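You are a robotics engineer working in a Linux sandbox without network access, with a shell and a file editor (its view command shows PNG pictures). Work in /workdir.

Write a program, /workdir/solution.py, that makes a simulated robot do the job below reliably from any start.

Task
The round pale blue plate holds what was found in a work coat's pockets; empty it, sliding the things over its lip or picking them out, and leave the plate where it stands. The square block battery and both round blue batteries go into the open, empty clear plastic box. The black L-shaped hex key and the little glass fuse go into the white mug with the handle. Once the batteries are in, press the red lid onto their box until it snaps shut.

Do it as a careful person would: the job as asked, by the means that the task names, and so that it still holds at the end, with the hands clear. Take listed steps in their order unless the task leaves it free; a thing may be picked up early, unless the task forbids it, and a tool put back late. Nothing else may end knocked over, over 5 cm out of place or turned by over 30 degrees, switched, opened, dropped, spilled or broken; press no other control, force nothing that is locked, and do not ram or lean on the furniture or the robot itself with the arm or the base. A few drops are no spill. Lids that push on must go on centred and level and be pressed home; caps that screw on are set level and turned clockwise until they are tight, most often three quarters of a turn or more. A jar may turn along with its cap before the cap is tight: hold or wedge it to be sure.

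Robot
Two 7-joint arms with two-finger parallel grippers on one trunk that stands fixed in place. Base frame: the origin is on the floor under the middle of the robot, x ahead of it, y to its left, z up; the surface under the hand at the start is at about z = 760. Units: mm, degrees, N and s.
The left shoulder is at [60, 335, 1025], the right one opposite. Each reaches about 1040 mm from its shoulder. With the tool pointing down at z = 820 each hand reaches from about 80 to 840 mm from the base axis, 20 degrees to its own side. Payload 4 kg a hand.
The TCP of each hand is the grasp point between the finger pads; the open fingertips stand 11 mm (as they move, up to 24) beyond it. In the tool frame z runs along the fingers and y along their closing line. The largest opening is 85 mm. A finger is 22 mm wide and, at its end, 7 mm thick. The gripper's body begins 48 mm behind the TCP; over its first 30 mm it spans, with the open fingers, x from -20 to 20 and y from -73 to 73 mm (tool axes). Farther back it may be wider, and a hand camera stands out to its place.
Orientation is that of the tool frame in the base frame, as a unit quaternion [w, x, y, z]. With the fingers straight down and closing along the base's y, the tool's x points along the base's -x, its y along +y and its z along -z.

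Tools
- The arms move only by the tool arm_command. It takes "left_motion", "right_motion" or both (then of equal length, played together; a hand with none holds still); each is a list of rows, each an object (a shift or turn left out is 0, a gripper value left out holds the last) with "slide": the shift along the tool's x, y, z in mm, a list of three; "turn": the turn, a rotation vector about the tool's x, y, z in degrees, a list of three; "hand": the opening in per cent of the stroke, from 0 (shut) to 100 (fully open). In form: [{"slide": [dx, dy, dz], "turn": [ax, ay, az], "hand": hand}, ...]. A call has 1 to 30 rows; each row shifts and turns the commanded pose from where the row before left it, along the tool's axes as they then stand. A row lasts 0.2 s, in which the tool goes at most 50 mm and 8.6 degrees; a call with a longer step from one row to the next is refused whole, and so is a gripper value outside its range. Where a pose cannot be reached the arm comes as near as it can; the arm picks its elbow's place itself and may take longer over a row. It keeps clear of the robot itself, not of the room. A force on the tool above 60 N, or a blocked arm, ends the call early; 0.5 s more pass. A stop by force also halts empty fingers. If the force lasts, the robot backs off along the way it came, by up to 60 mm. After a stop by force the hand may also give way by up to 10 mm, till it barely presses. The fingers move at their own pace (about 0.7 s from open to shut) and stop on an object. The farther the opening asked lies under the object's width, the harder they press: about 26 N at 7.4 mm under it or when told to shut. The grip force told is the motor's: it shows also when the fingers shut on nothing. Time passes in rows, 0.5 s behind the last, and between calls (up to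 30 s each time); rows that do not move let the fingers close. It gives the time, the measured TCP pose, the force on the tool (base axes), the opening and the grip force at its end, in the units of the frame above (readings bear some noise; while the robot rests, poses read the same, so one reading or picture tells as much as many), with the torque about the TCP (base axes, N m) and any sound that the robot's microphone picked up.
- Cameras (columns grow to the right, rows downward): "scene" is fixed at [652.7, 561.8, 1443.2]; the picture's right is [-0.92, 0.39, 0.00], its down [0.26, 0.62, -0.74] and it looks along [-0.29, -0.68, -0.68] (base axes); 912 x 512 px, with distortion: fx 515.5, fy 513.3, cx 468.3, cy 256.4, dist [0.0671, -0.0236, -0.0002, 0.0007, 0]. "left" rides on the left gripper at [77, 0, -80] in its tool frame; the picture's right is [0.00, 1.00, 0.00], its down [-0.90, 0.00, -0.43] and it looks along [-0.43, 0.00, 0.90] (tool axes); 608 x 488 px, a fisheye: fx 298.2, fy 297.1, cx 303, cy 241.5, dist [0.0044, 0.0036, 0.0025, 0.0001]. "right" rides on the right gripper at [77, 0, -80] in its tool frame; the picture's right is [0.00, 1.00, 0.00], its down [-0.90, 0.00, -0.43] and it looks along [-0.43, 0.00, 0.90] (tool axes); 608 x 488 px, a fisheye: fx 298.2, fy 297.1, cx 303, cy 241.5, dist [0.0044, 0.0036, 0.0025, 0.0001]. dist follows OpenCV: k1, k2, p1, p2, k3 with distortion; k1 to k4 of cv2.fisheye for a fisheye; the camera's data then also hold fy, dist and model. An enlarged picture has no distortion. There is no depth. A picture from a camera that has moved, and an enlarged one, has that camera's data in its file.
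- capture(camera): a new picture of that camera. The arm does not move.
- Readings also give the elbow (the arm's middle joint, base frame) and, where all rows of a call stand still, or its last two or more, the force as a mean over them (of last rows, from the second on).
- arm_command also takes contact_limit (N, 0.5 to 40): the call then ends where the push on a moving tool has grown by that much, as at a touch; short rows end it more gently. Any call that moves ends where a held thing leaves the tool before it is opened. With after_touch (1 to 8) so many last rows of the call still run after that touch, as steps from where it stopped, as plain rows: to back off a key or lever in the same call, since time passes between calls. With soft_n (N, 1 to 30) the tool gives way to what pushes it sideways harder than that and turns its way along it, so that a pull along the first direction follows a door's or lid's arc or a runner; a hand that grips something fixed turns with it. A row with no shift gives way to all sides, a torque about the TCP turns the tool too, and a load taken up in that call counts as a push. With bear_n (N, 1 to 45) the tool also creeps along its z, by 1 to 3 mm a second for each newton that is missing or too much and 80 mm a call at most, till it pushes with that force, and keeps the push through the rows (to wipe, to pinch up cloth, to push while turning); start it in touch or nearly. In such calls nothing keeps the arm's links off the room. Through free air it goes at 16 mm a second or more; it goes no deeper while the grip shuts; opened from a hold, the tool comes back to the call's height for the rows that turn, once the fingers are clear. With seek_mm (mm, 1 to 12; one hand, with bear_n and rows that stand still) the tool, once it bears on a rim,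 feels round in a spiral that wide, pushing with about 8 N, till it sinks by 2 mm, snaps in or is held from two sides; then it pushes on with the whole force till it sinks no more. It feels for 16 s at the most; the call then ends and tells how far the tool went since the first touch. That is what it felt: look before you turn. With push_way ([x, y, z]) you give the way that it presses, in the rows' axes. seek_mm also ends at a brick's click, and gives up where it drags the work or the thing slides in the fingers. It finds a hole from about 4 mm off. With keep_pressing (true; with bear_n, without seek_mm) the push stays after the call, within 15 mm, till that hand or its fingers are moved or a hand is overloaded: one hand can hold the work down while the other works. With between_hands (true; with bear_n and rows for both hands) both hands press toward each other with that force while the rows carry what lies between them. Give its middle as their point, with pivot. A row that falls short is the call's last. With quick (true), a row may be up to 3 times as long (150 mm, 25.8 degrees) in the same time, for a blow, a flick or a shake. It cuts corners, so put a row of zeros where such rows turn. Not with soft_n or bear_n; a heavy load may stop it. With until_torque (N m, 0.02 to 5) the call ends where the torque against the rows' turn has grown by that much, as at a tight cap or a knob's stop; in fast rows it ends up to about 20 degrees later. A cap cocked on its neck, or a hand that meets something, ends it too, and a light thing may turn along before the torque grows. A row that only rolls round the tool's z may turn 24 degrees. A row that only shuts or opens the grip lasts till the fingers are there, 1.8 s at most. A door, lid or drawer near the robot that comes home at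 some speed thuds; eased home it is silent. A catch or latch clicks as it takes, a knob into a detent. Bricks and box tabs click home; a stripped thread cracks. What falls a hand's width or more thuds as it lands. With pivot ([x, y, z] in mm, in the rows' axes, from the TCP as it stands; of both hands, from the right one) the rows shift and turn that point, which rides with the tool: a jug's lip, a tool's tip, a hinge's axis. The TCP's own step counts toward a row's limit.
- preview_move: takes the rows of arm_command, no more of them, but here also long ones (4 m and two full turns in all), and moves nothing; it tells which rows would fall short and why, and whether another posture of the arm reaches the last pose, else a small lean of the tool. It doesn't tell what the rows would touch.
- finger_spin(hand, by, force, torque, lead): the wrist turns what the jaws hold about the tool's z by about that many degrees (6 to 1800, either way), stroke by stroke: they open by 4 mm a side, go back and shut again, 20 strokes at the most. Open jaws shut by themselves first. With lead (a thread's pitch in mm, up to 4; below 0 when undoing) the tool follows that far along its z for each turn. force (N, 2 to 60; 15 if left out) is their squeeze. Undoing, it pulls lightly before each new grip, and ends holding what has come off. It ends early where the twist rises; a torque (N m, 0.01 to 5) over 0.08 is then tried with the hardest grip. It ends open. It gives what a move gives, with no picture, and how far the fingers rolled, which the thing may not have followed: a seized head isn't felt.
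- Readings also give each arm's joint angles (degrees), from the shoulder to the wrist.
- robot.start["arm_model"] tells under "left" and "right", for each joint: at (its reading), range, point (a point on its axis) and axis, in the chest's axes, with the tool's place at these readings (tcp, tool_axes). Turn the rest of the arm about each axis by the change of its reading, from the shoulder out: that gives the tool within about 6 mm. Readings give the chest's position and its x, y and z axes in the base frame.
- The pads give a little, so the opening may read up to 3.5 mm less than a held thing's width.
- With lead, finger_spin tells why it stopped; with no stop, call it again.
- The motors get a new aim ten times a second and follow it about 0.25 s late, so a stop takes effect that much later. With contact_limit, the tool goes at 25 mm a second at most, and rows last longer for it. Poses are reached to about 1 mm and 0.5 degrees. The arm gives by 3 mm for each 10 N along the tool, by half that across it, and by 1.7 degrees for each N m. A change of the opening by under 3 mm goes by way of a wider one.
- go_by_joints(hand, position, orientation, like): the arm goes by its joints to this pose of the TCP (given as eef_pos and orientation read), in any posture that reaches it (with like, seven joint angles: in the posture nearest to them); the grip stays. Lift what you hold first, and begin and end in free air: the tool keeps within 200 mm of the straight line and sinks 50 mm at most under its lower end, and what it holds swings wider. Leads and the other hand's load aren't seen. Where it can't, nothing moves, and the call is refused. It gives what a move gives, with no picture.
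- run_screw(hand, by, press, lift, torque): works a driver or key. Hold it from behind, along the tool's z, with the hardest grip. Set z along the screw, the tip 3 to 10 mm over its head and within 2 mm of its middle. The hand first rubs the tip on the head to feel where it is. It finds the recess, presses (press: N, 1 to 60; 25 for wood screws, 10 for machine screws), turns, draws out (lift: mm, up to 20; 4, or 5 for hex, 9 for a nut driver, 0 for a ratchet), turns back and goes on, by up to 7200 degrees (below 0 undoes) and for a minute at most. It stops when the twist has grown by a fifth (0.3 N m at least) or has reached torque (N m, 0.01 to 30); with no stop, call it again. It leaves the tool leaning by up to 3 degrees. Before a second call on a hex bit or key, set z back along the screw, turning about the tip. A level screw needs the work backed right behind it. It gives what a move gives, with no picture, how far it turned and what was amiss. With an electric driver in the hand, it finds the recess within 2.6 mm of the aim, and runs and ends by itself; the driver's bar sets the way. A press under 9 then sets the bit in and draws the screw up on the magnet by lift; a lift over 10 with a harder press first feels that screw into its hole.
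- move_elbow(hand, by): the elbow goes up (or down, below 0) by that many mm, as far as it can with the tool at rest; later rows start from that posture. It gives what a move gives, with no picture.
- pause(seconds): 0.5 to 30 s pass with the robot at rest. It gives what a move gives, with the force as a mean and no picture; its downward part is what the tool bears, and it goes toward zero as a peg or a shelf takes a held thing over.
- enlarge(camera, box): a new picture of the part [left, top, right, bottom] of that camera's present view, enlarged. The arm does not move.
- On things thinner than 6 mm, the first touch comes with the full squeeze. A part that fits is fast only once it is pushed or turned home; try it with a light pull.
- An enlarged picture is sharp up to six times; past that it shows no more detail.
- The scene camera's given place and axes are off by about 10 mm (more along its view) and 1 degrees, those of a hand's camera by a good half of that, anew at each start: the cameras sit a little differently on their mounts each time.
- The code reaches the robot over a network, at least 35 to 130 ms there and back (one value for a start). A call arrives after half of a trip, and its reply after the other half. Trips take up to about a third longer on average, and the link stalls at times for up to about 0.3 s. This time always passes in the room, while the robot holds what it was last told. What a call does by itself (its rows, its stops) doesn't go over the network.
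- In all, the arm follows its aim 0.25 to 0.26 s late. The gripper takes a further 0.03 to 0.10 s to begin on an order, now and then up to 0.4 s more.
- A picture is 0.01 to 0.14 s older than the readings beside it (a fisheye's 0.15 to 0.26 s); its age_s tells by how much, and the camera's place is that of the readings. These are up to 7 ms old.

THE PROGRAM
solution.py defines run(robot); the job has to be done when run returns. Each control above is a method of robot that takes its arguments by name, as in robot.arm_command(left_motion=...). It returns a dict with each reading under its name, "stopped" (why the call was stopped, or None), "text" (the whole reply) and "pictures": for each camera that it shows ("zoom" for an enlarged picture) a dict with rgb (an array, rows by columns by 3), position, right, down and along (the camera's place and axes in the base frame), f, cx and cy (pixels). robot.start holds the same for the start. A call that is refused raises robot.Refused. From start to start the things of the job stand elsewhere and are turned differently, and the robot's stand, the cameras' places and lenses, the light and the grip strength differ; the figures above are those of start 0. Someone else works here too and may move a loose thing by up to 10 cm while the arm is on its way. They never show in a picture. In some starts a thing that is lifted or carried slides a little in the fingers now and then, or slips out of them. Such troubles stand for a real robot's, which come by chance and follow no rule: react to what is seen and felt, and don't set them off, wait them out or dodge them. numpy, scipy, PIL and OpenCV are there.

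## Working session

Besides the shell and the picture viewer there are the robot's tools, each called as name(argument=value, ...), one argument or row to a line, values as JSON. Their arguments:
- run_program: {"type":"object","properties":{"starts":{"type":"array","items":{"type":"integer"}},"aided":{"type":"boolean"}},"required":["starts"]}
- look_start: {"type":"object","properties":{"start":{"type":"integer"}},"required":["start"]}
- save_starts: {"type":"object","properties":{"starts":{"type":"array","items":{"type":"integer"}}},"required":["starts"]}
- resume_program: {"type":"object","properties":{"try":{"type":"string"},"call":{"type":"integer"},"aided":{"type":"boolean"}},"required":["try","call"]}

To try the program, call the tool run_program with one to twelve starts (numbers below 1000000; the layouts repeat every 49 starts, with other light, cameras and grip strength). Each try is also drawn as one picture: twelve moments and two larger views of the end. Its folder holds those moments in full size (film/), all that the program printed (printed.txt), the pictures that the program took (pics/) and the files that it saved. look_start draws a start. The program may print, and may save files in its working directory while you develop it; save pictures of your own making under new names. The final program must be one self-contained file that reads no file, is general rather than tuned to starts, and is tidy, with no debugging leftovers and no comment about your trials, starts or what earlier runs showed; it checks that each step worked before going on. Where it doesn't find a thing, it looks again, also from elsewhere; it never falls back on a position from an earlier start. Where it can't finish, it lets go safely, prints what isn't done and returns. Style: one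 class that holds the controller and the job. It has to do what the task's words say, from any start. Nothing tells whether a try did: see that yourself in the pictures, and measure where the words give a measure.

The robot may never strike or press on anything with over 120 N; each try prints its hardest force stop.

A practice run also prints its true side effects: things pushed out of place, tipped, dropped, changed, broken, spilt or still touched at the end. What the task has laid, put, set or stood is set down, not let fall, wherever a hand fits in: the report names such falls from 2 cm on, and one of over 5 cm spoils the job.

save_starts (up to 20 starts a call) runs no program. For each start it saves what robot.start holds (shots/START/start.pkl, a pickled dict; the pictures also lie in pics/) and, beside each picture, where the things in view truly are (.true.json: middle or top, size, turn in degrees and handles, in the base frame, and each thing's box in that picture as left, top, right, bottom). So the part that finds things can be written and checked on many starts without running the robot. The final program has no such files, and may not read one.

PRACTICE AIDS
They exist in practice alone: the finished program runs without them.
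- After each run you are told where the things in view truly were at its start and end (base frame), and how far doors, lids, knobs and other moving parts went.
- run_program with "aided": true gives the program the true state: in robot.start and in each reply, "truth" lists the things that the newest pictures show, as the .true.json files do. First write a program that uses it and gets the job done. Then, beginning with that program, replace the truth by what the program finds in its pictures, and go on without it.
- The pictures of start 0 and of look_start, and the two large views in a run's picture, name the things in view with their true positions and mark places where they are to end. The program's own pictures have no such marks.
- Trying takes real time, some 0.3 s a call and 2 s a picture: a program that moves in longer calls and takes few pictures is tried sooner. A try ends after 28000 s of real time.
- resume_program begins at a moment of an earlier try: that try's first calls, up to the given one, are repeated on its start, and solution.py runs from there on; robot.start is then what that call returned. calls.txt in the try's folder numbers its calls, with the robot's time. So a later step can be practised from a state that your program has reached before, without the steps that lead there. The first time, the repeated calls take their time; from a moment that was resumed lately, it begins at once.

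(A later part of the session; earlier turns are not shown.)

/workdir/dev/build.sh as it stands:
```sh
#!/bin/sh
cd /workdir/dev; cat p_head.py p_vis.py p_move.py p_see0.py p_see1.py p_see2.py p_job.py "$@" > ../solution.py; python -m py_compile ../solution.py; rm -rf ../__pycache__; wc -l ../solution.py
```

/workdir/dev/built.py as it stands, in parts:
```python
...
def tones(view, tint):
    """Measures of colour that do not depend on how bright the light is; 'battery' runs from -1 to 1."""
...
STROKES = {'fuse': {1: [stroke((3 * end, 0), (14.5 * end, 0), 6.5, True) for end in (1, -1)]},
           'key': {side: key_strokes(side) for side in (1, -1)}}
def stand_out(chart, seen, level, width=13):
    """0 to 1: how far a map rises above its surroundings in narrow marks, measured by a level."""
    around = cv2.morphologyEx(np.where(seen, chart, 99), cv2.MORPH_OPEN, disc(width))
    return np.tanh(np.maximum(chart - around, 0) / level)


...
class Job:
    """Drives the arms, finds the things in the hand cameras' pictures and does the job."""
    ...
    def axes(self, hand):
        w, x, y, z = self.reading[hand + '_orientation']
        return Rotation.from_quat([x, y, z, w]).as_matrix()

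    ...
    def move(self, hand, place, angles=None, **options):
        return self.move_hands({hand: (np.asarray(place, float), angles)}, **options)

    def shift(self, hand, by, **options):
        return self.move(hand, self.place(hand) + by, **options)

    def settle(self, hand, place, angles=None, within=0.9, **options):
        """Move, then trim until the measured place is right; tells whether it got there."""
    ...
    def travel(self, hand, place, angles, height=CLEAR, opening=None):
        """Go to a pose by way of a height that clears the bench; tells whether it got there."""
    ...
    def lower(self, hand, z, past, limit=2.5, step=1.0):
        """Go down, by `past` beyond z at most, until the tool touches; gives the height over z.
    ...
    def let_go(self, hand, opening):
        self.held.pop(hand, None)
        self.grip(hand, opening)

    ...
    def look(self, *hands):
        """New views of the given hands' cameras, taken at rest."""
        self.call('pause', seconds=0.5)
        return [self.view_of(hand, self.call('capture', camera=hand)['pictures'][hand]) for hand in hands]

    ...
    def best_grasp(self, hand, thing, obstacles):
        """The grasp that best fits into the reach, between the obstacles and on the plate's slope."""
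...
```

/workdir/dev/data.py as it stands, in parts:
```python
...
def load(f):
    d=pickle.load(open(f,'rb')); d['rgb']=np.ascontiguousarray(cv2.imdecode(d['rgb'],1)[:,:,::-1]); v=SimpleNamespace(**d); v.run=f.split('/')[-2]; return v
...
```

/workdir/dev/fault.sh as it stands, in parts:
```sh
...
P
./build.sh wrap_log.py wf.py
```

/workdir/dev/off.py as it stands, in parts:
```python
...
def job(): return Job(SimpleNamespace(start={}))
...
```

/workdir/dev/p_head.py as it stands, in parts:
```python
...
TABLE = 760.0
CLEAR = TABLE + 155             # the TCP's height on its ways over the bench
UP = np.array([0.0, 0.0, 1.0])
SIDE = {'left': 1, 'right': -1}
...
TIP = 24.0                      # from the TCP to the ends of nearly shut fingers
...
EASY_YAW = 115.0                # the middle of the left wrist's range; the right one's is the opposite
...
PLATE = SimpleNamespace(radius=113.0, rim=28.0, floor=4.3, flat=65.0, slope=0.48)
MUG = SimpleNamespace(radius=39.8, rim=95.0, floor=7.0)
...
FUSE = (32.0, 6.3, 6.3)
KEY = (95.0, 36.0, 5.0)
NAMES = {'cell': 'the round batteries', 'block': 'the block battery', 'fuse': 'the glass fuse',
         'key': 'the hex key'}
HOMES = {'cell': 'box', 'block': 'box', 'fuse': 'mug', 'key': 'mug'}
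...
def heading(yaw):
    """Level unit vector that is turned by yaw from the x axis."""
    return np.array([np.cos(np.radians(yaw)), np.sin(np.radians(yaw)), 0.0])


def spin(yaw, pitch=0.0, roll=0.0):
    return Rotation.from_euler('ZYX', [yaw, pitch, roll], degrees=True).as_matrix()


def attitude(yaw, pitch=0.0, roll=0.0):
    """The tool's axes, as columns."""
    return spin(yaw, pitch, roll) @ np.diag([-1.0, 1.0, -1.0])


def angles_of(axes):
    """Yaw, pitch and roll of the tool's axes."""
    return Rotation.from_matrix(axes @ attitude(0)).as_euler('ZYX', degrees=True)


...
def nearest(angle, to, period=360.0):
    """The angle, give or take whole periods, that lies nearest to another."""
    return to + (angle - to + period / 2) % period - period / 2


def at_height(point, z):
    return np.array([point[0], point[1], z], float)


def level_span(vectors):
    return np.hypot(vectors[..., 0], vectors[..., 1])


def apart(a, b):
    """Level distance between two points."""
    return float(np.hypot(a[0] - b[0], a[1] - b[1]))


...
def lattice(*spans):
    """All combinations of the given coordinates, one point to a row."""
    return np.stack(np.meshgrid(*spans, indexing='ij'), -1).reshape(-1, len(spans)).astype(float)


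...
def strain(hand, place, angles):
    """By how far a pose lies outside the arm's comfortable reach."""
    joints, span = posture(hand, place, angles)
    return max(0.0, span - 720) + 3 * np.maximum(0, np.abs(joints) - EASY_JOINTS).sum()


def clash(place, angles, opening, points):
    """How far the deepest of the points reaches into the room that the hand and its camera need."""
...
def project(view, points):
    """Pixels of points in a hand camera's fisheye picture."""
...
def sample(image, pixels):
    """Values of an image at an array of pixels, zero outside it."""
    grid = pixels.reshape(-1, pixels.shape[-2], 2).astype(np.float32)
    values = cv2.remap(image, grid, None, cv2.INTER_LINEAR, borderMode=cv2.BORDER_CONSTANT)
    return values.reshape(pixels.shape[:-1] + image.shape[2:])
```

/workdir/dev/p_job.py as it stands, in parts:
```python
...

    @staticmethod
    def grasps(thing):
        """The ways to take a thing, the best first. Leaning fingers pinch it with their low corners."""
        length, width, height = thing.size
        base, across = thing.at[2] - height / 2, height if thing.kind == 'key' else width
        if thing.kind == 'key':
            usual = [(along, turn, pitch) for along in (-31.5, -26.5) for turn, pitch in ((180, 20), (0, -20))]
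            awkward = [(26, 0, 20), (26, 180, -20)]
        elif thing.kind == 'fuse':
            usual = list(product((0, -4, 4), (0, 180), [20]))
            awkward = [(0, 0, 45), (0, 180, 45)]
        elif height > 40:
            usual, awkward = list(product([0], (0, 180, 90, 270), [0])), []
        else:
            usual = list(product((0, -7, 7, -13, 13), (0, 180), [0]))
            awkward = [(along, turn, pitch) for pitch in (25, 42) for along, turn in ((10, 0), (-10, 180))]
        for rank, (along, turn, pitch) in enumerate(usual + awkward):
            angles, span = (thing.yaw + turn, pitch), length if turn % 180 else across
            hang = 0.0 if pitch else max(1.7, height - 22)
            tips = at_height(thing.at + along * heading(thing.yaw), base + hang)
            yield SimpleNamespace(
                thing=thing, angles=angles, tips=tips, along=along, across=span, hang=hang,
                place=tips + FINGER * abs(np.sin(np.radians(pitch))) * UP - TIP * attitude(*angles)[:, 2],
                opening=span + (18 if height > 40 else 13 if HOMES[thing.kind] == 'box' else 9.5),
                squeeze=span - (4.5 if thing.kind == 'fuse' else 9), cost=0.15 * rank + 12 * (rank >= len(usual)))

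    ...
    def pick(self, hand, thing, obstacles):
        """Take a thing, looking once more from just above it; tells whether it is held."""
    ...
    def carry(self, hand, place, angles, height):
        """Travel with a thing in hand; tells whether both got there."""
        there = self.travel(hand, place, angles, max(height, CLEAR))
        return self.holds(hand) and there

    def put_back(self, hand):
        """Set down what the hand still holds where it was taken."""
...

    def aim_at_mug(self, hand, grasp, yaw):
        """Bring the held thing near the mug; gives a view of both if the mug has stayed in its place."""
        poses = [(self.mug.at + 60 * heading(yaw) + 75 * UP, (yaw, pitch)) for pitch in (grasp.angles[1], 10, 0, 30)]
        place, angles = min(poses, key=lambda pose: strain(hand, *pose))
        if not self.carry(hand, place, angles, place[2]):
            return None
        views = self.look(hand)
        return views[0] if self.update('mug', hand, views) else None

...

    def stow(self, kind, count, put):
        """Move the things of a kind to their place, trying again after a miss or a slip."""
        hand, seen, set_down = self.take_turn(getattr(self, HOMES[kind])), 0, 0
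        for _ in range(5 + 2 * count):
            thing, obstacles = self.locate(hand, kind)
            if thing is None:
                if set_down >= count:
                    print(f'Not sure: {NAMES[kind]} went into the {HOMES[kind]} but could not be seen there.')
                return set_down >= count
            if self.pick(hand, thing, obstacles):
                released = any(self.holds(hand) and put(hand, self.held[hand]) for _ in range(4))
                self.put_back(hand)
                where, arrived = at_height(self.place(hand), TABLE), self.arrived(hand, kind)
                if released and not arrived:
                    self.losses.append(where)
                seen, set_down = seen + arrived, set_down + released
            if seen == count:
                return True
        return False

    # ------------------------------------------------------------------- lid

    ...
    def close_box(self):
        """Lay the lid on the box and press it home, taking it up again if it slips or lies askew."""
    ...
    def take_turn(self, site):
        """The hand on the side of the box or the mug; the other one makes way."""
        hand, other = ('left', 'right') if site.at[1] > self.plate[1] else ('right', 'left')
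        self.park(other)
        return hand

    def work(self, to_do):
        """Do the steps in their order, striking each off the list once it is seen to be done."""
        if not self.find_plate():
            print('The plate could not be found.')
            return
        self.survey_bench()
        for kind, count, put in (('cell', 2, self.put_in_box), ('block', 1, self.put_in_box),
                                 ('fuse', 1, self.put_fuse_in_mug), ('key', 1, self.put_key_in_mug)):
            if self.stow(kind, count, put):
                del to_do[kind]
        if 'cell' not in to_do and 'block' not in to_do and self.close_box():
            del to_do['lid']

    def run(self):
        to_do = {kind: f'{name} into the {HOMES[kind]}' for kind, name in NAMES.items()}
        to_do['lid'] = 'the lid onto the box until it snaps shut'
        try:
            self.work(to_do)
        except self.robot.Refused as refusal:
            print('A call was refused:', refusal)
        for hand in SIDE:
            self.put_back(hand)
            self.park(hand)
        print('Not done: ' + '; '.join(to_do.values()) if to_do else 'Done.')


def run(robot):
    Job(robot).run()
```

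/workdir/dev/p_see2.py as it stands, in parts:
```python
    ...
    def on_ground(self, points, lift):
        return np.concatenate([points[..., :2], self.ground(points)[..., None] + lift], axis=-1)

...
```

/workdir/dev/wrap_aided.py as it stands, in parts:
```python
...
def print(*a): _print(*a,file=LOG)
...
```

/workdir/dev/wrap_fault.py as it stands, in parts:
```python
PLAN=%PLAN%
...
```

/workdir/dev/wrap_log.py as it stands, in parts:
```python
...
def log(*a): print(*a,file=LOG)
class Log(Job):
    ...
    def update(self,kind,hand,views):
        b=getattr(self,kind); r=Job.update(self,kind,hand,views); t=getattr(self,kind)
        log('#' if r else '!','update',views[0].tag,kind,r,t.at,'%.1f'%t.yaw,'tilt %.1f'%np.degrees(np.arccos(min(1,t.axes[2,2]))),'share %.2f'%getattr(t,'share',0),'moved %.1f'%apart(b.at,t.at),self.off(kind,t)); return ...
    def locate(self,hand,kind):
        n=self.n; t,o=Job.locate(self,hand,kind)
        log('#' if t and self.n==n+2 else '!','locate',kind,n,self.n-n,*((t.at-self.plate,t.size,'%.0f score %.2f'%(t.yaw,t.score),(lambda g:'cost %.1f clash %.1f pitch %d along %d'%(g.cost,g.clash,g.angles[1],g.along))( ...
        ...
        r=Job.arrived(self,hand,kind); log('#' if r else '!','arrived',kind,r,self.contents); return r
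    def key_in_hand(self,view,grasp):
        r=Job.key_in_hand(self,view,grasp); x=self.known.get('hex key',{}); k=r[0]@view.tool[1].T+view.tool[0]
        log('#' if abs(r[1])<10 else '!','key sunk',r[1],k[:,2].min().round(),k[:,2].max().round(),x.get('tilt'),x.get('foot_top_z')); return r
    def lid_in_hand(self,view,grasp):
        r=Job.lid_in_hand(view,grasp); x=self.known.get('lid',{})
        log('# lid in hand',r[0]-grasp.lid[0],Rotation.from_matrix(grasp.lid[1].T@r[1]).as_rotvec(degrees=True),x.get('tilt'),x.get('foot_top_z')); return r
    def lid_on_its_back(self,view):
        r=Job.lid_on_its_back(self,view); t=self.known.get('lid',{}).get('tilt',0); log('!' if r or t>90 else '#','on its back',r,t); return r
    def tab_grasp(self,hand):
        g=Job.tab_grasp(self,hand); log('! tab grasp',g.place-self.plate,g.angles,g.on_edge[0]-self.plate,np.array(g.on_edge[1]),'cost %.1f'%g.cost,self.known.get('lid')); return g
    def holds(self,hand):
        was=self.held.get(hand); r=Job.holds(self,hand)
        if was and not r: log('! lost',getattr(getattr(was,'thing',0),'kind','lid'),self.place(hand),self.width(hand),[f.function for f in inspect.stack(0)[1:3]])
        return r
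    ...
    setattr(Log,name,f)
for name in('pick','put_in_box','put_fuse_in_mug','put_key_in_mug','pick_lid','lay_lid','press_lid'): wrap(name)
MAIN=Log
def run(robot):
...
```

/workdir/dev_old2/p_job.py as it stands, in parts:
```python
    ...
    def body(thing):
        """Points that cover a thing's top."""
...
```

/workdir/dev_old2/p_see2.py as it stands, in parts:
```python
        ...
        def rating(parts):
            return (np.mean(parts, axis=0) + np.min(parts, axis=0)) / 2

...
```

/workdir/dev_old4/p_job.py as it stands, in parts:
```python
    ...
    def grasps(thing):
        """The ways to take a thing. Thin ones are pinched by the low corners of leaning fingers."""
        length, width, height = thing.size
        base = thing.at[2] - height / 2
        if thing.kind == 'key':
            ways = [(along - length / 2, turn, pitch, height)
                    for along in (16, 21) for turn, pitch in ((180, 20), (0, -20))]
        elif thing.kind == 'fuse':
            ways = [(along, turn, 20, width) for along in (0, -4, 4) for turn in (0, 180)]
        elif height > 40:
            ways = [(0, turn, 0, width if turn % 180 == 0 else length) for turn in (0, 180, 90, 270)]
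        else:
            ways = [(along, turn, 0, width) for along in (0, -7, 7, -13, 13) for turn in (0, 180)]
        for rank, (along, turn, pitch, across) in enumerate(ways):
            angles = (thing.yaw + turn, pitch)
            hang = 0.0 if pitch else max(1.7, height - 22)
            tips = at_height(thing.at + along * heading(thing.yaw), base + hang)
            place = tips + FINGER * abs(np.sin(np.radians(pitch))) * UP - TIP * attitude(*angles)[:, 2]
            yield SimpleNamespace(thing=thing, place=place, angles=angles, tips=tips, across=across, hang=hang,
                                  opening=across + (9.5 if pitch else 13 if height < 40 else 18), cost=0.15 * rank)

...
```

```bash
cd /workdir; rm -rf dev_old5; cp -r dev dev_old5
cd dev; python - <<'E'
import re
s=open('p_job.py').read()
a=s.index("    def aim_at_mug(self"); b=s.index("    def stow(self")
new='''    def aim_at_mug(self, hand, poses):
        """Bring the held thing to the easiest pose over the mug; gives a view of both if the mug has stayed."""
        place, angles = min(poses, key=lambda pose: strain(hand, *pose))
        if not self.carry(hand, place, angles, place[2]):
            return None
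        views = self.look(hand)
        return views[0] if self.update('mug', hand, views) else None

    def put_fuse_in_mug(self, hand, grasp):
        """Lower the fuse into the mug as far as the hand fits, and let it go there."""
        beside = self.mug.at + [0, 60 * SIDE[hand], 75]
        if not self.aim_at_mug(hand, [(beside, (90 * SIDE[hand], pitch)) for pitch in (20, 10, 0, 30)]):
            return False
        leans = [(yaw * SIDE[hand], pitch) for pitch in (0, 6, -6, 12, -12) for yaw in (90, 135, 180)]
        angles = min(leans, key=lambda lean: strain(hand, self.mug.at - 22 * UP, lean))
        place = self.mug.at + 5 * attitude(*angles)[:, 2]
        self.move(hand, place + 50 * UP, angles, step=25)
        self.settle(hand, place + 32 * UP, angles, within=1.5)
        self.move(hand, place - 5 * UP, step=5, contact_limit=4)
        down = self.lower(hand, self.mug.at[2] - 22, 3, 2.5, 2) < 15 and self.holds(hand)
        if down:
            self.shift(hand, 2 * UP)
            self.let_go(hand, grasp.across + 3.5)
        self.shift(hand, 85 * UP, step=20)
        return down

    def deep_grasp(self, hand, pinch):
        """A grip along the key's free end where it juts over the plate's lip, with the pose that lays it there."""
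        key, (place, axes), walls, ways = pinch.thing, pinch.taken, self.walls(), []
        walls = walls[level_span(walls - self.plate) > PLATE.radius + 1]
        for yaw, pitch in product(range(0, 360, 15), (45, 35, 25)):
            frame, tool = spin(yaw + 180, PROP.slope), attitude(yaw, pitch)
            middle = self.on_ground(self.plate + PROP.bend * heading(yaw), KEY[2] / 2) - KEY[0] / 2 * frame[:, 0]
            turn = frame @ spin(key.yaw).T
            laid = middle + turn @ (place - key.at), angles_of(turn @ axes)
            deep = middle + (PROP.grip - KEY[0] / 2) * frame[:, 0] - TIP * tool[:, 2], (yaw, pitch)
            cost = sum(strain(hand, *pose) + 2 * clash(*pose, 45, walls) for pose in (laid, deep))
            cost += 0.01 * abs(nearest(yaw - EASY_YAW * SIDE[hand], 0)) - 0.1 * pitch
            cost += 4 * sum(apart(miss.place, deep[0]) < 25 for miss in self.misses)
            ways.append(SimpleNamespace(thing=key, place=deep[0], angles=deep[1], across=KEY[2], opening=30, squeeze=0,
                                        cost=cost, laid=laid, key=((middle - deep[0]) @ tool, tool.T @ frame)))
        return min(ways, key=lambda way: way.cost)

    def regrip_key(self, hand, pinch):
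        """Lay the key over the plate's lip and take it there between the pads, as the fingertips hold it poorly."""
        grasp = self.deep_grasp(hand, pinch)
        place, angles = grasp.laid
        if not self.carry(hand, place + 30 * UP, angles, CLEAR):
            return False
        self.settle(hand, place + 20 * UP, angles, within=1.5)
        self.lower(hand, place[2], 2, 2)
        self.let_go(hand, pinch.opening)
        self.shift(hand, 25 * UP, step=10)
        way_in = attitude(*grasp.angles)[:, 2]
        self.travel(hand, grasp.place - 50 * way_in, grasp.angles, opening=grasp.opening)
        self.settle(hand, grasp.place, grasp.angles, within=1.5, step=5, contact_limit=4)
        if not self.take(hand, grasp):
            return False
        grasp.place = grasp.place - PROP.bend * heading(grasp.angles[0])    # if put back, it goes into the plate
        return True

    def put_key_in_mug(self, hand, grasp):
        """Hang the key over the mug, bend down, and stand it on the mug's floor."""
        if not hasattr(grasp, 'key') and not self.regrip_key(hand, grasp):
            return False
        grasp = self.held[hand]
        leans = [(yaw * SIDE[hand], grasp.angles[1] + PROP.slope - 75) for yaw in (110, 135, 90, 160, 180, 210)]
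        angles = min(leans, key=lambda lean: sum(strain(hand, self.mug.at + rise * UP, lean) for rise in (0, 145)))
        view = self.aim_at_mug(hand, [(self.mug.at + 145 * UP, angles)])
        key = self.key_in_hand(view, grasp) if view else None
        if key is None:
            return False
        key = key @ attitude(*angles).T
        middle = (key.min(axis=0) + key.max(axis=0) + key.mean(axis=0)) / 3
        place = at_height(self.mug.at - middle, self.mug.at[2] - MUG.rim + MUG.floor - key[:, 2].min())
        self.settle(hand, place + 110 * UP, angles, within=1.5, step=20)
        self.move(hand, place + 20 * UP, step=5, contact_limit=4)
        down = self.lower(hand, place[2], 15, 2.5, 2) < 25 and self.holds(hand)
        if down:
            self.shift(hand, 1.5 * UP)
            self.let_go(hand, 12)
        self.shift(hand, 130 * UP, step=20)
        return down

'''
s=s[:a]+new+s[b:]
s=s.replace("for along in (-31.5, -26.5) for turn","for along in (-24, -31.5) for turn")
s=s.replace("angles=angles, tips=tips, along=along, across","angles=angles, tips=tips, across")
a=s.index("    def stow(self"); b=s.index("    # ------------------------------------------------------------------- lid")
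s=s[:a]+'''    def stow(self, kind, count, put):
        """Move the things of a kind, trying again after a miss or a slip; counts those seen and those set down."""
        hand, seen, set_down = self.take_turn(getattr(self, HOMES[kind])), 0, 0
        for _ in range(5 + 2 * count):
            thing, obstacles = self.locate(hand, kind)
            if thing is None:
                return seen, set_down
            if self.pick(hand, thing, obstacles):
                released = any(self.holds(hand) and put(hand, self.held[hand]) for _ in range(4))
                self.put_back(hand)
                where, arrived = at_height(self.place(hand), TABLE), self.arrived(hand, kind)
                if released and not arrived:
                    self.losses.append(where)
                seen, set_down = seen + arrived, set_down + released
            if seen == count:
                break
        return seen, seen

'''+s[b:]
a=s.index("        for kind, count, put in (('cell'"); b=s.index("    def run(self):")
s=s[:a]+'''        outside = set()
        for kind, count, put in (('cell', 2, self.put_in_box), ('block', 1, self.put_in_box),
                                 ('fuse', 1, self.put_fuse_in_mug), ('key', 1, self.put_key_in_mug)):
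            seen, set_down = self.stow(kind, count, put)
            if seen == count:
                del to_do[kind]
            elif set_down >= count:
                to_do[kind] += ' (set down there, but not seen afterwards)'
            else:
                outside.add(HOMES[kind])
        if 'box' not in outside and self.close_box():
            del to_do['lid']

'''+s[b:]
open('p_job.py','w').write(s)

s=open('p_see2.py').read()
a=s.index("    def key_in_hand(self"); b=s.index("    def lid_on_its_back")
s=s[:a]+'''    @staticmethod
    def key_in_hand(view, grasp):
        """The held key's points in the tool's axes, or None; it may have swung, rolled and slid between the pads."""
        (place, axes), (middle, frame), key = view.tool, grasp.key, grasp.thing
        marks = cv2.GaussianBlur(stand_out(view.tones['dark'], view.free > 0, 0.6, 29) * view.free, (0, 0), 1.5)
        changes = lattice(np.arange(-46, 47, 2), np.arange(-60, 61, 10), np.arange(-3, 19, 3))
        turns = frame @ Rotation.from_euler('YX', changes[:, :2], degrees=True).as_matrix()
        lever = (KEY[0] - PROP.grip) / 2
        middles = middle - lever * frame[:, 0] + (lever + changes[:, 2:]) * turns[:, :, 0]
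        parts = [sample(marks, project(view, place + (middles[:, None] + points @ turns.swapaxes(1, 2)) @ axes.T))
                 @ weights for points, weights in STROKES['key'][key.side][1:]]
        scores = rating(parts) - np.abs(changes) @ [0.003, 0.001, 0.005]
        best, shape = scores.argmax(), (body(key) - key.at - KEY[2] / 2 * UP) @ spin(key.yaw)
        grasp.dbg = changes[best], scores[best]
        return middles[best] + shape @ turns[best].T if scores[best] > 0.2 else None

'''+s[b:]
open('p_see2.py','w').write(s)

s=open('p_head.py').read()
s=s.replace("KEY = (95.0, 36.0, 5.0)\n","KEY = (95.0, 36.0, 5.0)\nPROP = SimpleNamespace(bend=52.0, slope=22.0, grip=22.0)    # the key as it lies over the plate's lip\n")
open('p_head.py','w').write(s)

s=open('wrap_log.py').read()
a=s.index("    def key_in_hand(self"); b=s.index("    def lid_in_hand")
s=s[:a]+'''    def key_in_hand(self,view,grasp):
        r=Job.key_in_hand(view,grasp); x=self.known.get('hex key',{}); k=np.zeros((1,3)) if r is None else r@view.tool[1].T+view.tool[0]
        log('#' if r is not None and abs(grasp.dbg[0][0])<10 else '!','key in hand',grasp.dbg[0],'%.2f'%grasp.dbg[1],k[:,2].min().round(),k[:,2].max().round(),x.get('tilt'),x.get('foot_top_z')); return r
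    def deep_grasp(self,hand,pinch):
        g=Job.deep_grasp(self,hand,pinch); log('# deep',g.place-self.plate,g.angles,g.laid[1],'cost %.1f'%g.cost); return g
    def take(self,hand,grasp):
        if hasattr(grasp,'key'): self.look(hand); log('# propped',self.known.get('hex key'),self.plate)
        return Job.take(self,hand,grasp)
'''+s[b:]
s=s.replace("'put_key_in_mug','pick_lid'","'put_key_in_mug','regrip_key','pick_lid'")
s=s.replace("MAIN=Log","MAIN=Log")
open('wrap_log.py','w').write(s)
E
cat wrap_fault.py wrap_res.py; ./build.sh wrap_log.py
```

```text
PLAN=%PLAN%
class Fault(Log):
    """drops[kind] = fraction of the way at which the fingers open; offs[kind] = belief error"""
    def __init__(self,robot):
        Log.__init__(self,robot)
        self.rng=np.random.default_rng(int(abs(sum(robot.start['left_eef_pos'])*10+robot.start['right_eef_pos'][1]*1000)))
        self.drops={k:[float(self.rng.choice(PLAN['frac']))] for k in PLAN['drop'] if self.rng.random()<PLAN['p']}
        self.offs=set(PLAN.get('off',()))
        log('# faults',self.drops,self.offs)
    def carry(self,hand,place,angles,height):
        g=self.held[hand]; kind=getattr(getattr(g,'thing',0),'kind','lid')
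        if PLAN.get('resq'): self.grip(hand,g.squeeze)
        if self.drops.get(kind):
            f=self.drops[kind].pop(); h=max(height,CLEAR); here=self.place(hand); a0=self.angles(hand)
            if f<0: self.move(hand,at_height(here,here[2]-f*(h-here[2])),step=30)
            else:
                self.move(hand,at_height(here,h),step=30)
                if f>0: self.swing(hand,at_height(here+f*(place-here),h),a0+f*(nearest(np.r_[angles,0][:3],a0)-a0))
            if self.holds(hand):
                self.call('arm_command',**{hand+'_motion':[{'hand':100*(g.across+12)/85},{'hand':100*(g.across+12)/85},{'hand':0}]})
                self.grip(hand,0); log('! DROPPED',kind,f,self.place(hand)-self.plate)
            return self.holds(hand)
        return Log.carry(self,hand,place,angles,height)
    def stow(self,kind,*a):
        return kind in PLAN.get('skip',()) or Log.stow(self,kind,*a)
    def nudge(self,kind):
        if kind in self.offs:
            self.offs.discard(kind); t=getattr(self,kind); d=self.rng.uniform(40,100)*heading(self.rng.uniform(0,360)); t.at=t.at+d
            t.yaw+=self.rng.uniform(-25,25)*(kind!='mug'); t.axes=spin(t.yaw); log('! NUDGED',kind,d)
    def put_in_box(self,*a):
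        self.nudge('box'); return Log.put_in_box(self,*a)
    def aim_at_mug(self,*a):
        self.nudge('mug'); return Log.aim_at_mug(self,*a)
    def pick_lid(self,*a):
        self.nudge('lid'); return Log.pick_lid(self,*a)
MAIN=Fault


def restore(J,run,tag):
    sys.path.insert(0,'/workdir/dev'); import data
    V=data.views('/workdir/runs/'+run); last=next(v for v in V if v.tag.startswith(tag)); s=last.state
    J.plate=s['plate']; J.box,J.mug,J.lid=(SimpleNamespace(**s[k]) for k in('box','mug','lid')); J.lid_home=SimpleNamespace(**next(v.state['lid'] for v in V if v.state['lid']))
    for h in SIDE:
        J.mount[h]=[v for v in V if v.hand==h][-1].mount; S=[J.develop(v) for v in V if v.hand==h and 'survey' in v.tag]
        if not J.mount[h].any(): J.calibrate(h,S,J.plate+[10,-150,0])
        J.balance(h,S); J.survey+=[J.develop(v) for v in S]
def run(robot):
    J=Turn(robot); restore(J,'034_start25' if robot.start['left_eef_pos'][0]>0 else '034_start4','24')
    try: J.pick_lid('left')
    except Stop: pass
    except Exception: log('! EXC',traceback.format_exc())
1336 ../solution.py
```

run_program(
  starts=[2020,4,10],
  aided=true,
)

```text
start 2020: the program crashed; ended at 55 s after 39 calls; force stops 0; side effects: none; picture: runs/039_start2020/film.png
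truly, at the start (base frame, mm): block battery middle [379.0, -3.0, 788.0], turned -90.0 degrees; food box middle [440.0, 340.0, 797.0], turned -90.0 degrees; aa battery middle [328.0, 56.0, 771.0], turned -94.0 degrees; aa battery middle [297.0, 18.0, 772.0], turned -88.0 degrees; glass fuse middle [389.0, 67.0, 767.0], turned -90.0 degrees; mug middle [329.0, -307.0, 807.0], turned 86.0 degrees; hex key middle [351.0, 30.0, 767.0], turned 0.0 degrees; plate middle [347.0, 32.0, 774.0], turned -90.0 degrees; brown wire middle [229.0, -31.0, 762.0]; lid middle [560.0, -50.0, 778.0], turned -90.0 degrees; extension lead coupler middle [482.0, 79.0, 768.0], turned -57.0 degrees; white wire middle [222.0, -38.0, 762.0]; red wire tangle middle [209.0, -32.0, 762.0], turned -89.0 degrees; extension lead plug middle [523.0, 111.0, 768.0], turned -51.0 degrees; black extension lead middle [401.0, 172.0, 765.0]; thin black cable middle [273.0, 150.0, 763.0]
truly, at the end (base frame, mm): block battery middle [379.0, -3.0, 788.0], turned -90.0 degrees; food box middle [440.0, 340.0, 797.0], turned -90.0 degrees; aa battery middle [328.0, 56.0, 771.0], turned -94.0 degrees; aa battery middle [297.0, 18.0, 772.0], turned -88.0 degrees; glass fuse middle [389.0, 67.0, 767.0], turned -90.0 degrees; mug middle [329.0, -307.0, 807.0], turned 86.0 degrees; hex key middle [351.0, 30.0, 767.0], turned 0.0 degrees; plate middle [347.0, 32.0, 774.0], turned -90.0 degrees; extension lead coupler middle [482.0, 79.0, 768.0], turned -57.0 degrees; black extension lead middle [401.0, 172.0, 765.0]; extension lead plug middle [523.0, 111.0, 768.0], turned -51.0 degrees; thin black cable middle [273.0, 150.0, 763.0]; brown wire middle [229.0, -31.0, 762.0]; lid middle [560.0, -50.0, 778.0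], turned -90.0 degrees; white wire middle [222.0, -38.0, 762.0]; screwdriver swivel cap middle [230.0, 167.0, 769.0], turned to 0.0 degrees (shut 0.0, open 360.0)
truly, parts that move: kitchen scale tare button slides from 0 (shut) to 2 (open) mm: -0 at the start, -0 to -0 on the way, -0 at the end; tweezer leaf turns from 3 (shut) to 0 (open) degrees: 3.2 at the start, 3.2 to 3.2 on the way, 3.2 at the end; screwdriver swivel cap turns from 0 (shut) to 360 (open) degrees: 0 at the start, 0 to 0 on the way, 0 at the end
Traceback (most recent call last):
  File "solution.py", line 1335, in run
    try: MAIN(robot).run()
         ~~~~~~~~~~~~~~~^^
  File "solution.py", line 1251, in run
    self.work(to_do)
    ~~~~~~~~~^^^^^^^
  File "solution.py", line 1237, in work
    seen, set_down = self.stow(kind, count, put)
                     ~~~~~~~~~^^^^^^^^^^^^^^^^^^
  File "solution.py", line 1057, in stow
    thing, obstacles = self.locate(hand, kind)
                       ~~~~~~~~~~~^^^^^^^^^^^^
  File "solution.py", line 1303, in locate
    log('#' if t and self.n==n+2 else '!','locate',kind,n,self.n-n,*((t.at-self.plate,t.size,'%.0f score %.2f'%(t.yaw,t.score),(lambda g:'cost %.1f clash %.1f pitch %d along %d'%(g.cost,g.clash,g.angles[1],g.along))(self.best_grasp(hand,t,o)),self.off(kind,t)) if t else ())); return t,o
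                                                                                                                               ~~~~~~~~~~~~~~~~~~~~~~~~~~~~~~~~~~~~~~~~~~~~~~~~~~~~~~~~~~~~~~~~~~~~~~~~~~~~~~~~~~~~~~~~^^^^^^^^^^^^^^^^^^^^^^^^^^^
  File "solution.py", line 1303, in <lambda>
    log('#' if t and self.n==n+2 else '!','locate',kind,n,self.n-n,*((t.at-self.plate,t.size,'%.0f score %.2f'%(t.yaw,t.score),(lambda g:'cost %.1f clash %.1f pitch %d along %d'%(g.cost,g.clash,g.angles[1],g.along))(self.best_grasp(hand,t,o)),self.off(kind,t)) if t else ())); return t,o
                                                                                                                                                                                                              ^^^^^^^
AttributeError: 'types.SimpleNamespace' object has no attribute 'along'

start 4: the program crashed; ended at 55 s after 39 calls; force stops 0; side effects: none; picture: runs/039_start4/film.png
truly, at the start (base frame, mm): block battery middle [529.0, -3.0, 788.0], turned -90.0 degrees; food box middle [590.0, 340.0, 797.0], turned -90.0 degrees; aa battery middle [478.0, 56.0, 771.0], turned -94.0 degrees; aa battery middle [447.0, 18.0, 772.0], turned -88.0 degrees; glass fuse middle [539.0, 67.0, 767.0], turned -90.0 degrees; mug middle [405.0, -309.0, 807.0], turned 91.0 degrees; hex key middle [501.0, 30.0, 767.0], turned 0.0 degrees; cross bit middle [374.0, 292.0, 775.0], turned 10.0 degrees; precision screwdriver middle [377.0, 234.0, 772.0], turned 10.0 degrees; old toothbrush middle [398.0, 301.0, 771.0], turned -79.0 degrees; screwdriver swivel cap middle [380.0, 167.0, 769.0], turned to 0.0 degrees (shut 0.0, open 360.0); plate middle [497.0, 32.0, 774.0], turned -90.0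 degrees; thin black cable middle [423.0, 150.0, 763.0]; tweezer leaf middle [440.0, 361.0, 767.0], turned to 3.2 degrees (shut 3.0, open 0.0); brown wire middle [379.0, -31.0, 762.0]; white wire middle [372.0, -38.0, 762.0]
truly, at the end (base frame, mm): block battery middle [529.0, -3.0, 788.0], turned -90.0 degrees; food box middle [590.0, 340.0, 797.0], turned -90.0 degrees; aa battery middle [478.0, 56.0, 771.0], turned -94.0 degrees; aa battery middle [447.0, 18.0, 772.0], turned -88.0 degrees; glass fuse middle [539.0, 67.0, 767.0], turned -90.0 degrees; mug middle [405.0, -309.0, 807.0], turned 91.0 degrees; hex key middle [501.0, 30.0, 767.0], turned 0.0 degrees; plate middle [497.0, 32.0, 774.0], turned -90.0 degrees; extension lead coupler middle [632.0, 79.0, 768.0], turned -57.0 degrees; black extension lead middle [551.0, 172.0, 765.0]; extension lead plug middle [673.0, 111.0, 768.0], turned -51.0 degrees; thin black cable middle [423.0, 150.0, 763.0]; brown wire middle [379.0, -31.0, 762.0]; lid middle [710.0, -50.0, 778.0], turned -90.0 degrees; white wire middle [372.0, -38.0, 762.0]; screwdriver swivel cap middle [380.0, 167.0, 769.0], turned to 0.0 degrees (shut 0.0, open 360.0)
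truly, parts that move: screwdriver swivel cap turns from 0 (shut) to 360 (open) degrees: 0 at the start, 0 to 0 on the way, 0 at the end; tweezer leaf turns from 3 (shut) to 0 (open) degrees: 3.2 at the start, 3.2 to 3.2 on the way, 3.2 at the end; kitchen scale tare button slides from 0 (shut) to 2 (open) mm: -0 at the start, -0 to -0 on the way, -0 at the end
Traceback (most recent call last):
  File "solution.py", line 1335, in run
    try: MAIN(robot).run()
         ~~~~~~~~~~~~~~~^^
  File "solution.py", line 1251, in run
    self.work(to_do)
    ~~~~~~~~~^^^^^^^
  File "solution.py", line 1237, in work
    seen, set_down = self.stow(kind, count, put)
                     ~~~~~~~~~^^^^^^^^^^^^^^^^^^
  File "solution.py", line 1057, in stow
    thing, obstacles = self.locate(hand, kind)
                       ~~~~~~~~~~~^^^^^^^^^^^^
  File "solution.py", line 1303, in locate
    log('#' if t and self.n==n+2 else '!','locate',kind,n,self.n-n,*((t.at-self.plate,t.size,'%.0f score %.2f'%(t.yaw,t.score),(lambda g:'cost %.1f clash %.1f pitch %d along %d'%(g.cost,g.clash,g.angles[1],g.along))(self.best_grasp(hand,t,o)),self.off(kind,t)) if t else ())); return t,o
                                                                                                                               ~~~~~~~~~~~~~~~~~~~~~~~~~~~~~~~~~~~~~~~~~~~~~~~~~~~~~~~~~~~~~~~~~~~~~~~~~~~~~~~~~~~~~~~~^^^^^^^^^^^^^^^^^^^^^^^^^^^
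  File "solution.py", line 1303, in <lambda>
    log('#' if t and self.n==n+2 else '!','locate',kind,n,self.n-n,*((t.at-self.plate,t.size,'%.0f score %.2f'%(t.yaw,t.score),(lambda g:'cost %.1f clash %.1f pitch %d along %d'%(g.cost,g.clash,g.angles[1],g.along))(self.best_grasp(hand,t,o)),self.off(kind,t)) if t else ())); return t,o
                                                                                                                                                                                                              ^^^^^^^
AttributeError: 'types.SimpleNamespace' object has no attribute 'along'

start 10: the program crashed; ended at 55 s after 39 calls; force stops 0; side effects: none; picture: runs/039_start10/film.png
truly, at the start (base frame, mm): block battery middle [379.0, -53.0, 788.0], turned -90.0 degrees; food box middle [422.0, 295.0, 796.0], turned -179.0 degrees; aa battery middle [328.0, 8.0, 771.0], turned -94.0 degrees; aa battery middle [297.0, -32.0, 772.0], turned -88.0 degrees; glass fuse middle [389.0, 17.0, 767.0], turned -90.0 degrees; mug middle [303.0, -271.0, 807.0], turned -102.0 degrees; hex key middle [351.0, -20.0, 767.0], turned 0.0 degrees; black extension lead middle [401.0, 122.0, 765.0]; extension lead plug middle [523.0, 61.0, 768.0], turned -51.0 degrees; lid middle [560.0, -100.0, 778.0], turned -90.0 degrees; tweezer leaf middle [290.0, 311.0, 767.0], turned to 3.2 degrees (shut 3.0, open 0.0); old toothbrush middle [248.0, 251.0, 771.0], turned -79.0 degrees; bent tweezers middle [295.0, 319.0, 763.0], turned 41.0 degrees; extension lead coupler middle [482.0, 29.0, 768.0], turned -57.0 degrees; thin black cable middle [273.0, 100.0, 763.0]; precision screwdriver middle [227.0, 184.0, 772.0], turned 10.0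 degrees
truly, at the end (base frame, mm): block battery middle [379.0, -53.0, 788.0], turned -90.0 degrees; food box middle [422.0, 295.0, 796.0], turned -179.0 degrees; aa battery middle [328.0, 8.0, 771.0], turned -94.0 degrees; aa battery middle [297.0, -32.0, 772.0], turned -88.0 degrees; glass fuse middle [389.0, 17.0, 767.0], turned -90.0 degrees; mug middle [303.0, -271.0, 807.0], turned -102.0 degrees; hex key middle [351.0, -20.0, 767.0], turned 0.0 degrees; plate middle [347.0, -18.0, 774.0], turned -90.0 degrees; extension lead coupler middle [482.0, 29.0, 768.0], turned -57.0 degrees; black extension lead middle [401.0, 122.0, 765.0]; extension lead plug middle [523.0, 61.0, 768.0], turned -51.0 degrees; thin black cable middle [273.0, 100.0, 763.0]; brown wire middle [229.0, -81.0, 762.0]; lid middle [560.0, -100.0, 778.0], turned -90.0 degrees; white wire middle [222.0, -88.0, 762.0]; red wire tangle middle [208.0, -82.0, 762.0], turned -89.0 degrees
truly, parts that move: tweezer leaf turns from 3 (shut) to 0 (open) degrees: 3.2 at the start, 3.2 to 3.2 on the way, 3.2 at the end; kitchen scale tare button slides from 0 (shut) to 2 (open) mm: -0 at the start, -0 to -0 on the way, -0 at the end; screwdriver swivel cap turns from 0 (shut) to 360 (open) degrees: 0 at the start, 0 to 0 on the way, 0 at the end
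Traceback (most recent call last):
  File "solution.py", line 1335, in run
    try: MAIN(robot).run()
         ~~~~~~~~~~~~~~~^^
  File "solution.py", line 1251, in run
    self.work(to_do)
    ~~~~~~~~~^^^^^^^
  File "solution.py", line 1237, in work
    seen, set_down = self.stow(kind, count, put)
                     ~~~~~~~~~^^^^^^^^^^^^^^^^^^
  File "solution.py", line 1057, in stow
    thing, obstacles = self.locate(hand, kind)
                       ~~~~~~~~~~~^^^^^^^^^^^^
  File "solution.py", line 1303, in locate
    log('#' if t and self.n==n+2 else '!','locate',kind,n,self.n-n,*((t.at-self.plate,t.size,'%.0f score %.2f'%(t.yaw,t.score),(lambda g:'cost %.1f clash %.1f pitch %d along %d'%(g.cost,g.clash,g.angles[1],g.along))(self.best_grasp(hand,t,o)),self.off(kind,t)) if t else ())); return t,o
                                                                                                                               ~~~~~~~~~~~~~~~~~~~~~~~~~~~~~~~~~~~~~~~~~~~~~~~~~~~~~~~~~~~~~~~~~~~~~~~~~~~~~~~~~~~~~~~~^^^^^^^^^^^^^^^^^^^^^^^^^^^
  File "solution.py", line 1303, in <lambda>
    log('#' if t and self.n==n+2 else '!','locate',kind,n,self.n-n,*((t.at-self.plate,t.size,'%.0f score %.2f'%(t.yaw,t.score),(lambda g:'cost %.1f clash %.1f pitch %d along %d'%(g.cost,g.clash,g.angles[1],g.along))(self.best_grasp(hand,t,o)),self.off(kind,t)) if t else ())); return t,o
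                                                                                                                                                                                                              ^^^^^^^
AttributeError: 'types.SimpleNamespace' object has no attribute 'along'
```

```bash
cd /workdir/dev; sed -i "s/'cost %.1f clash %.1f pitch %d along %d'%(g.cost,g.clash,g.angles\[1\],g.along)/'cost %.1f clash %.1f pitch %d'%(g.cost,g.clash,g.angles[1])/" wrap_log.py; sed -i "s/return kind in PLAN.get('skip',()) or Log.stow(self,kind,\*a)/return (a[0],a[0]) if kind in PLAN.get('skip',()) else Log.stow(self,kind,*a)/" wrap_fault.py; ./build.sh wrap_log.py; cat > k2.py <<'E'
from off import *
import json
for st in range(39):
    T={}
    for f in glob.glob(f'/workdir/shots/{st}/**/*.true.json',recursive=True):
        d=json.load(open(f)); d=d if isinstance(d,list) else d.get('things',d)
        for x in d: T[x['name']]=x
    if not all(k in T for k in('mug','food box','hex key')): print(st,'lack',[k for k in('mug','food box','hex key') if k not in T]); continue
    J=job(); J.plate=at_height(np.array(T['hex key']['centre'])-[4,-2,0],TABLE)
    J.box=SimpleNamespace(at=at_height(T['food box']['centre'],826.6),yaw=T['food box']['yaw'],axes=spin(T['food box']['yaw']))
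    J.mug=SimpleNamespace(at=at_height(T['mug']['centre'],855)-17*heading(T['mug']['yaw']),yaw=0,axes=spin(0))
    key=SimpleNamespace(kind='key',size=KEY,side=1,at=J.plate+[3,-18,6.8],yaw=0.5)
    g=J.best_grasp('right',key,[np.array([[0,0,0.]])]); g.taken=g.place,attitude(*g.angles)
    t=time.time(); d=J.deep_grasp('right',g); t=time.time()-t
    leans=[(yaw*-1,d.angles[1]+PROP.slope-75) for yaw in (110,135,90,160,180,210)]
    c=[sum(strain('right',J.mug.at+r*UP,l) for r in(0,145)) for l in leans]
    print(st,J.plate[:2],(J.mug.at-J.plate)[:2],np.array(g.angles),d.angles,d.laid[1],'cost %.1f'%d.cost,leans[np.argmin(c)],'%.1f'%min(c),'%.2fs'%t)
E
python k2.py
```

```text
1336 ../solution.py
0 [397. -68.] [ -93.7 -228.5] [180.5  20. ] (285, 45) [-75.  -2.   0.] cost -4.1 (-110, -8.0) 0.0 0.05s
1 [347. -18.] [-101.1 -222.7] [180.5  20. ] (285, 45) [-75.  -2.   0.] cost -4.1 (-135, -8.0) 0.0 0.04s
2 [397. -18.] [  41.3 -321.8] [180.5  20. ] (285, 45) [-75.  -2.   0.] cost -4.1 (-110, -8.0) 0.0 0.04s
3 [347. -18.] [ -86.6 -287.8] [180.5  20. ] (285, 45) [-75.  -2.   0.] cost -4.1 (-180, -8.0) 0.5 0.04s
4 [497.  32.] [ -91.7 -358. ] [180.5  20. ] (255, 45) [-105.   -2.    0.] cost -4.4 (-110, -8.0) 0.0 0.04s
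5 [347. -18.] [   5.4 -280.5] [180.5  20. ] (300, 45) [-60.  -2.   0.] cost -4.0 (-110, -8.0) 0.0 0.04s
6 [347. -18.] [  -0.3 -265.3] [180.5  20. ] (300, 45) [-60.  -2.   0.] cost -4.0 (-110, -8.0) 0.0 0.04s
7 [347. -18.] [  -0.5 -275.3] [180.5  20. ] (300, 45) [-60.  -2.   0.] cost -4.0 (-110, -8.0) 0.0 0.04s
8 [347. -68.] [  30.9 -213. ] [180.5  20. ] (315, 45) [-45.  -2.   0.] cost -3.8 (-110, -8.0) 0.0 0.04s
9 [347. -18.] [  29.9 -230.9] [180.5  20. ] (315, 45) [-45.  -2.   0.] cost -3.8 (-110, -8.0) 0.0 0.05s
10 [347. -18.] [ -40.5 -236.4] [180.5  20. ] (300, 45) [-60.  -2.   0.] cost -4.0 (-110, -8.0) 0.0 0.06s
11 [347.  32.] [ -19.2 -356. ] [180.5  20. ] (285, 45) [-75.  -2.   0.] cost -4.1 (-110, -8.0) 0.0 0.04s
12 [547. -18.] [ -83.1 -317.5] [180.5  20. ] (240, 45) [-120.   -2.    0.] cost -4.5 (-110, -8.0) 0.0 0.04s
13 [347. -18.] [  35.5 -255.4] [180.5  20. ] (315, 45) [-45.  -2.   0.] cost -3.8 (-110, -8.0) 0.0 0.04s
14 [347. -68.] [ -99.8 -254.4] [180.5  20. ] (300, 45) [-60.  -2.   0.] cost -4.0 (-180, -8.0) 7.5 0.04s
15 [347. -18.] [ -99.6 -231.6] [180.5  20. ] (285, 45) [-75.  -2.   0.] cost -4.1 (-135, -8.0) 0.0 0.04s
16 [347. -18.] [ -29.1 -314.7] [180.5  20. ] (285, 45) [-75.  -2.   0.] cost -4.1 (-110, -8.0) 0.0 0.04s
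17 [347. -18.] [  23.3 -201. ] [180.5  20. ] (315, 45) [-45.  -2.   0.] cost -3.8 (-110, -8.0) 0.0 0.04s
18 [347. -18.] [ -74.2 -283. ] [180.5  20. ] (285, 45) [-75.  -2.   0.] cost -4.1 (-135, -8.0) 0.0 0.04s
19 [347. -68.] [ -23.  -340.8] [180.5  20. ] (300, 45) [-60.  -2.   0.] cost -4.0 (-110, -8.0) 0.0 0.04s
20 [347. -18.] [  39.4 -288.8] [180.5  20. ] (285, 45) [-75.  -2.   0.] cost -4.1 (-110, -8.0) 0.0 0.04s
21 [397. -18.] [   2.  -262.6] [180.5  20. ] (300, 45) [-60.  -2.   0.] cost -4.0 (-110, -8.0) 0.0 0.04s
22 [397.  32.] [ -44.6 -221.4] [180.5  20. ] (300, 45) [-60.  -2.   0.] cost -4.0 (-110, -8.0) 0.0 0.04s
23 [347. -18.] [  30. -217.] [180.5  20. ] (315, 45) [-45.  -2.   0.] cost -3.8 (-110, -8.0) 0.0 0.04s
24 [347. -18.] [ -34.  -197.2] [180.5  20. ] (300, 45) [-60.  -2.   0.] cost -4.0 (-110, -8.0) 0.0 0.04s
25 [547. -18.] [ -88.4 -304.4] [180.5  20. ] (240, 45) [-120.   -2.    0.] cost -4.5 (-110, -8.0) 0.0 0.04s
26 [347. -18.] [ -74.8 -322.2] [180.5  20. ] (285, 45) [-75.  -2.   0.] cost -4.1 (-160, -8.0) 0.0 0.04s
27 [397. -68.] [  48.  -258.3] [180.5  20. ] (315, 45) [-45.  -2.   0.] cost -3.8 (-110, -8.0) 0.0 0.04s
28 [397. -18.] [ -86.7 -302.2] [180.5  20. ] (285, 45) [-75.  -2.   0.] cost -4.1 (-110, -8.0) 0.0 0.04s
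29 [547. -18.] [ -43.2 -304.2] [180.5  20. ] (240, 45) [-120.   -2.    0.] cost -4.5 (-110, -8.0) 0.0 0.04s
30 [347. -18.] [  18.6 -259.4] [180.5  20. ] (315, 45) [-45.  -2.   0.] cost -3.8 (-110, -8.0) 0.0 0.04s
31 [397. -18.] [   0.1 -301. ] [180.5  20. ] (285, 45) [-75.  -2.   0.] cost -4.1 (-110, -8.0) 0.0 0.04s
32 [347. -18.] [  32.1 -222.5] [180.5  20. ] (315, 45) [-45.  -2.   0.] cost -3.8 (-110, -8.0) 0.0 0.04s
33 [347. -18.] [ -85.2 -201.4] [180.5  20. ] (285, 45) [-75.  -2.   0.] cost -4.1 (-110, -8.0) 0.0 0.04s
34 [347. -18.] [  12.6 -232.2] [180.5  20. ] (315, 45) [-45.  -2.   0.] cost -3.8 (-110, -8.0) 0.0 0.04s
35 [397. -18.] [ -46.  -179.3] [180.5  20. ] (300, 45) [-60.  -2.   0.] cost -4.0 (-110, -8.0) 0.0 0.04s
36 [347. -18.] [-102.7 -243. ] [180.5  20. ] (285, 45) [-75.  -2.   0.] cost -4.1 (-160, -8.0) 2.2 0.04s
37 [347. -18.] [ -15.5 -306.6] [180.5  20. ] (285, 45) [-75.  -2.   0.] cost -4.1 (-110, -8.0) 0.0 0.04s
38 [347. -68.] [ -20.7 -311.2] [180.5  20. ] (300, 45) [-60.  -2.   0.] cost -4.0 (-110, -8.0) 0.0 0.04s
```

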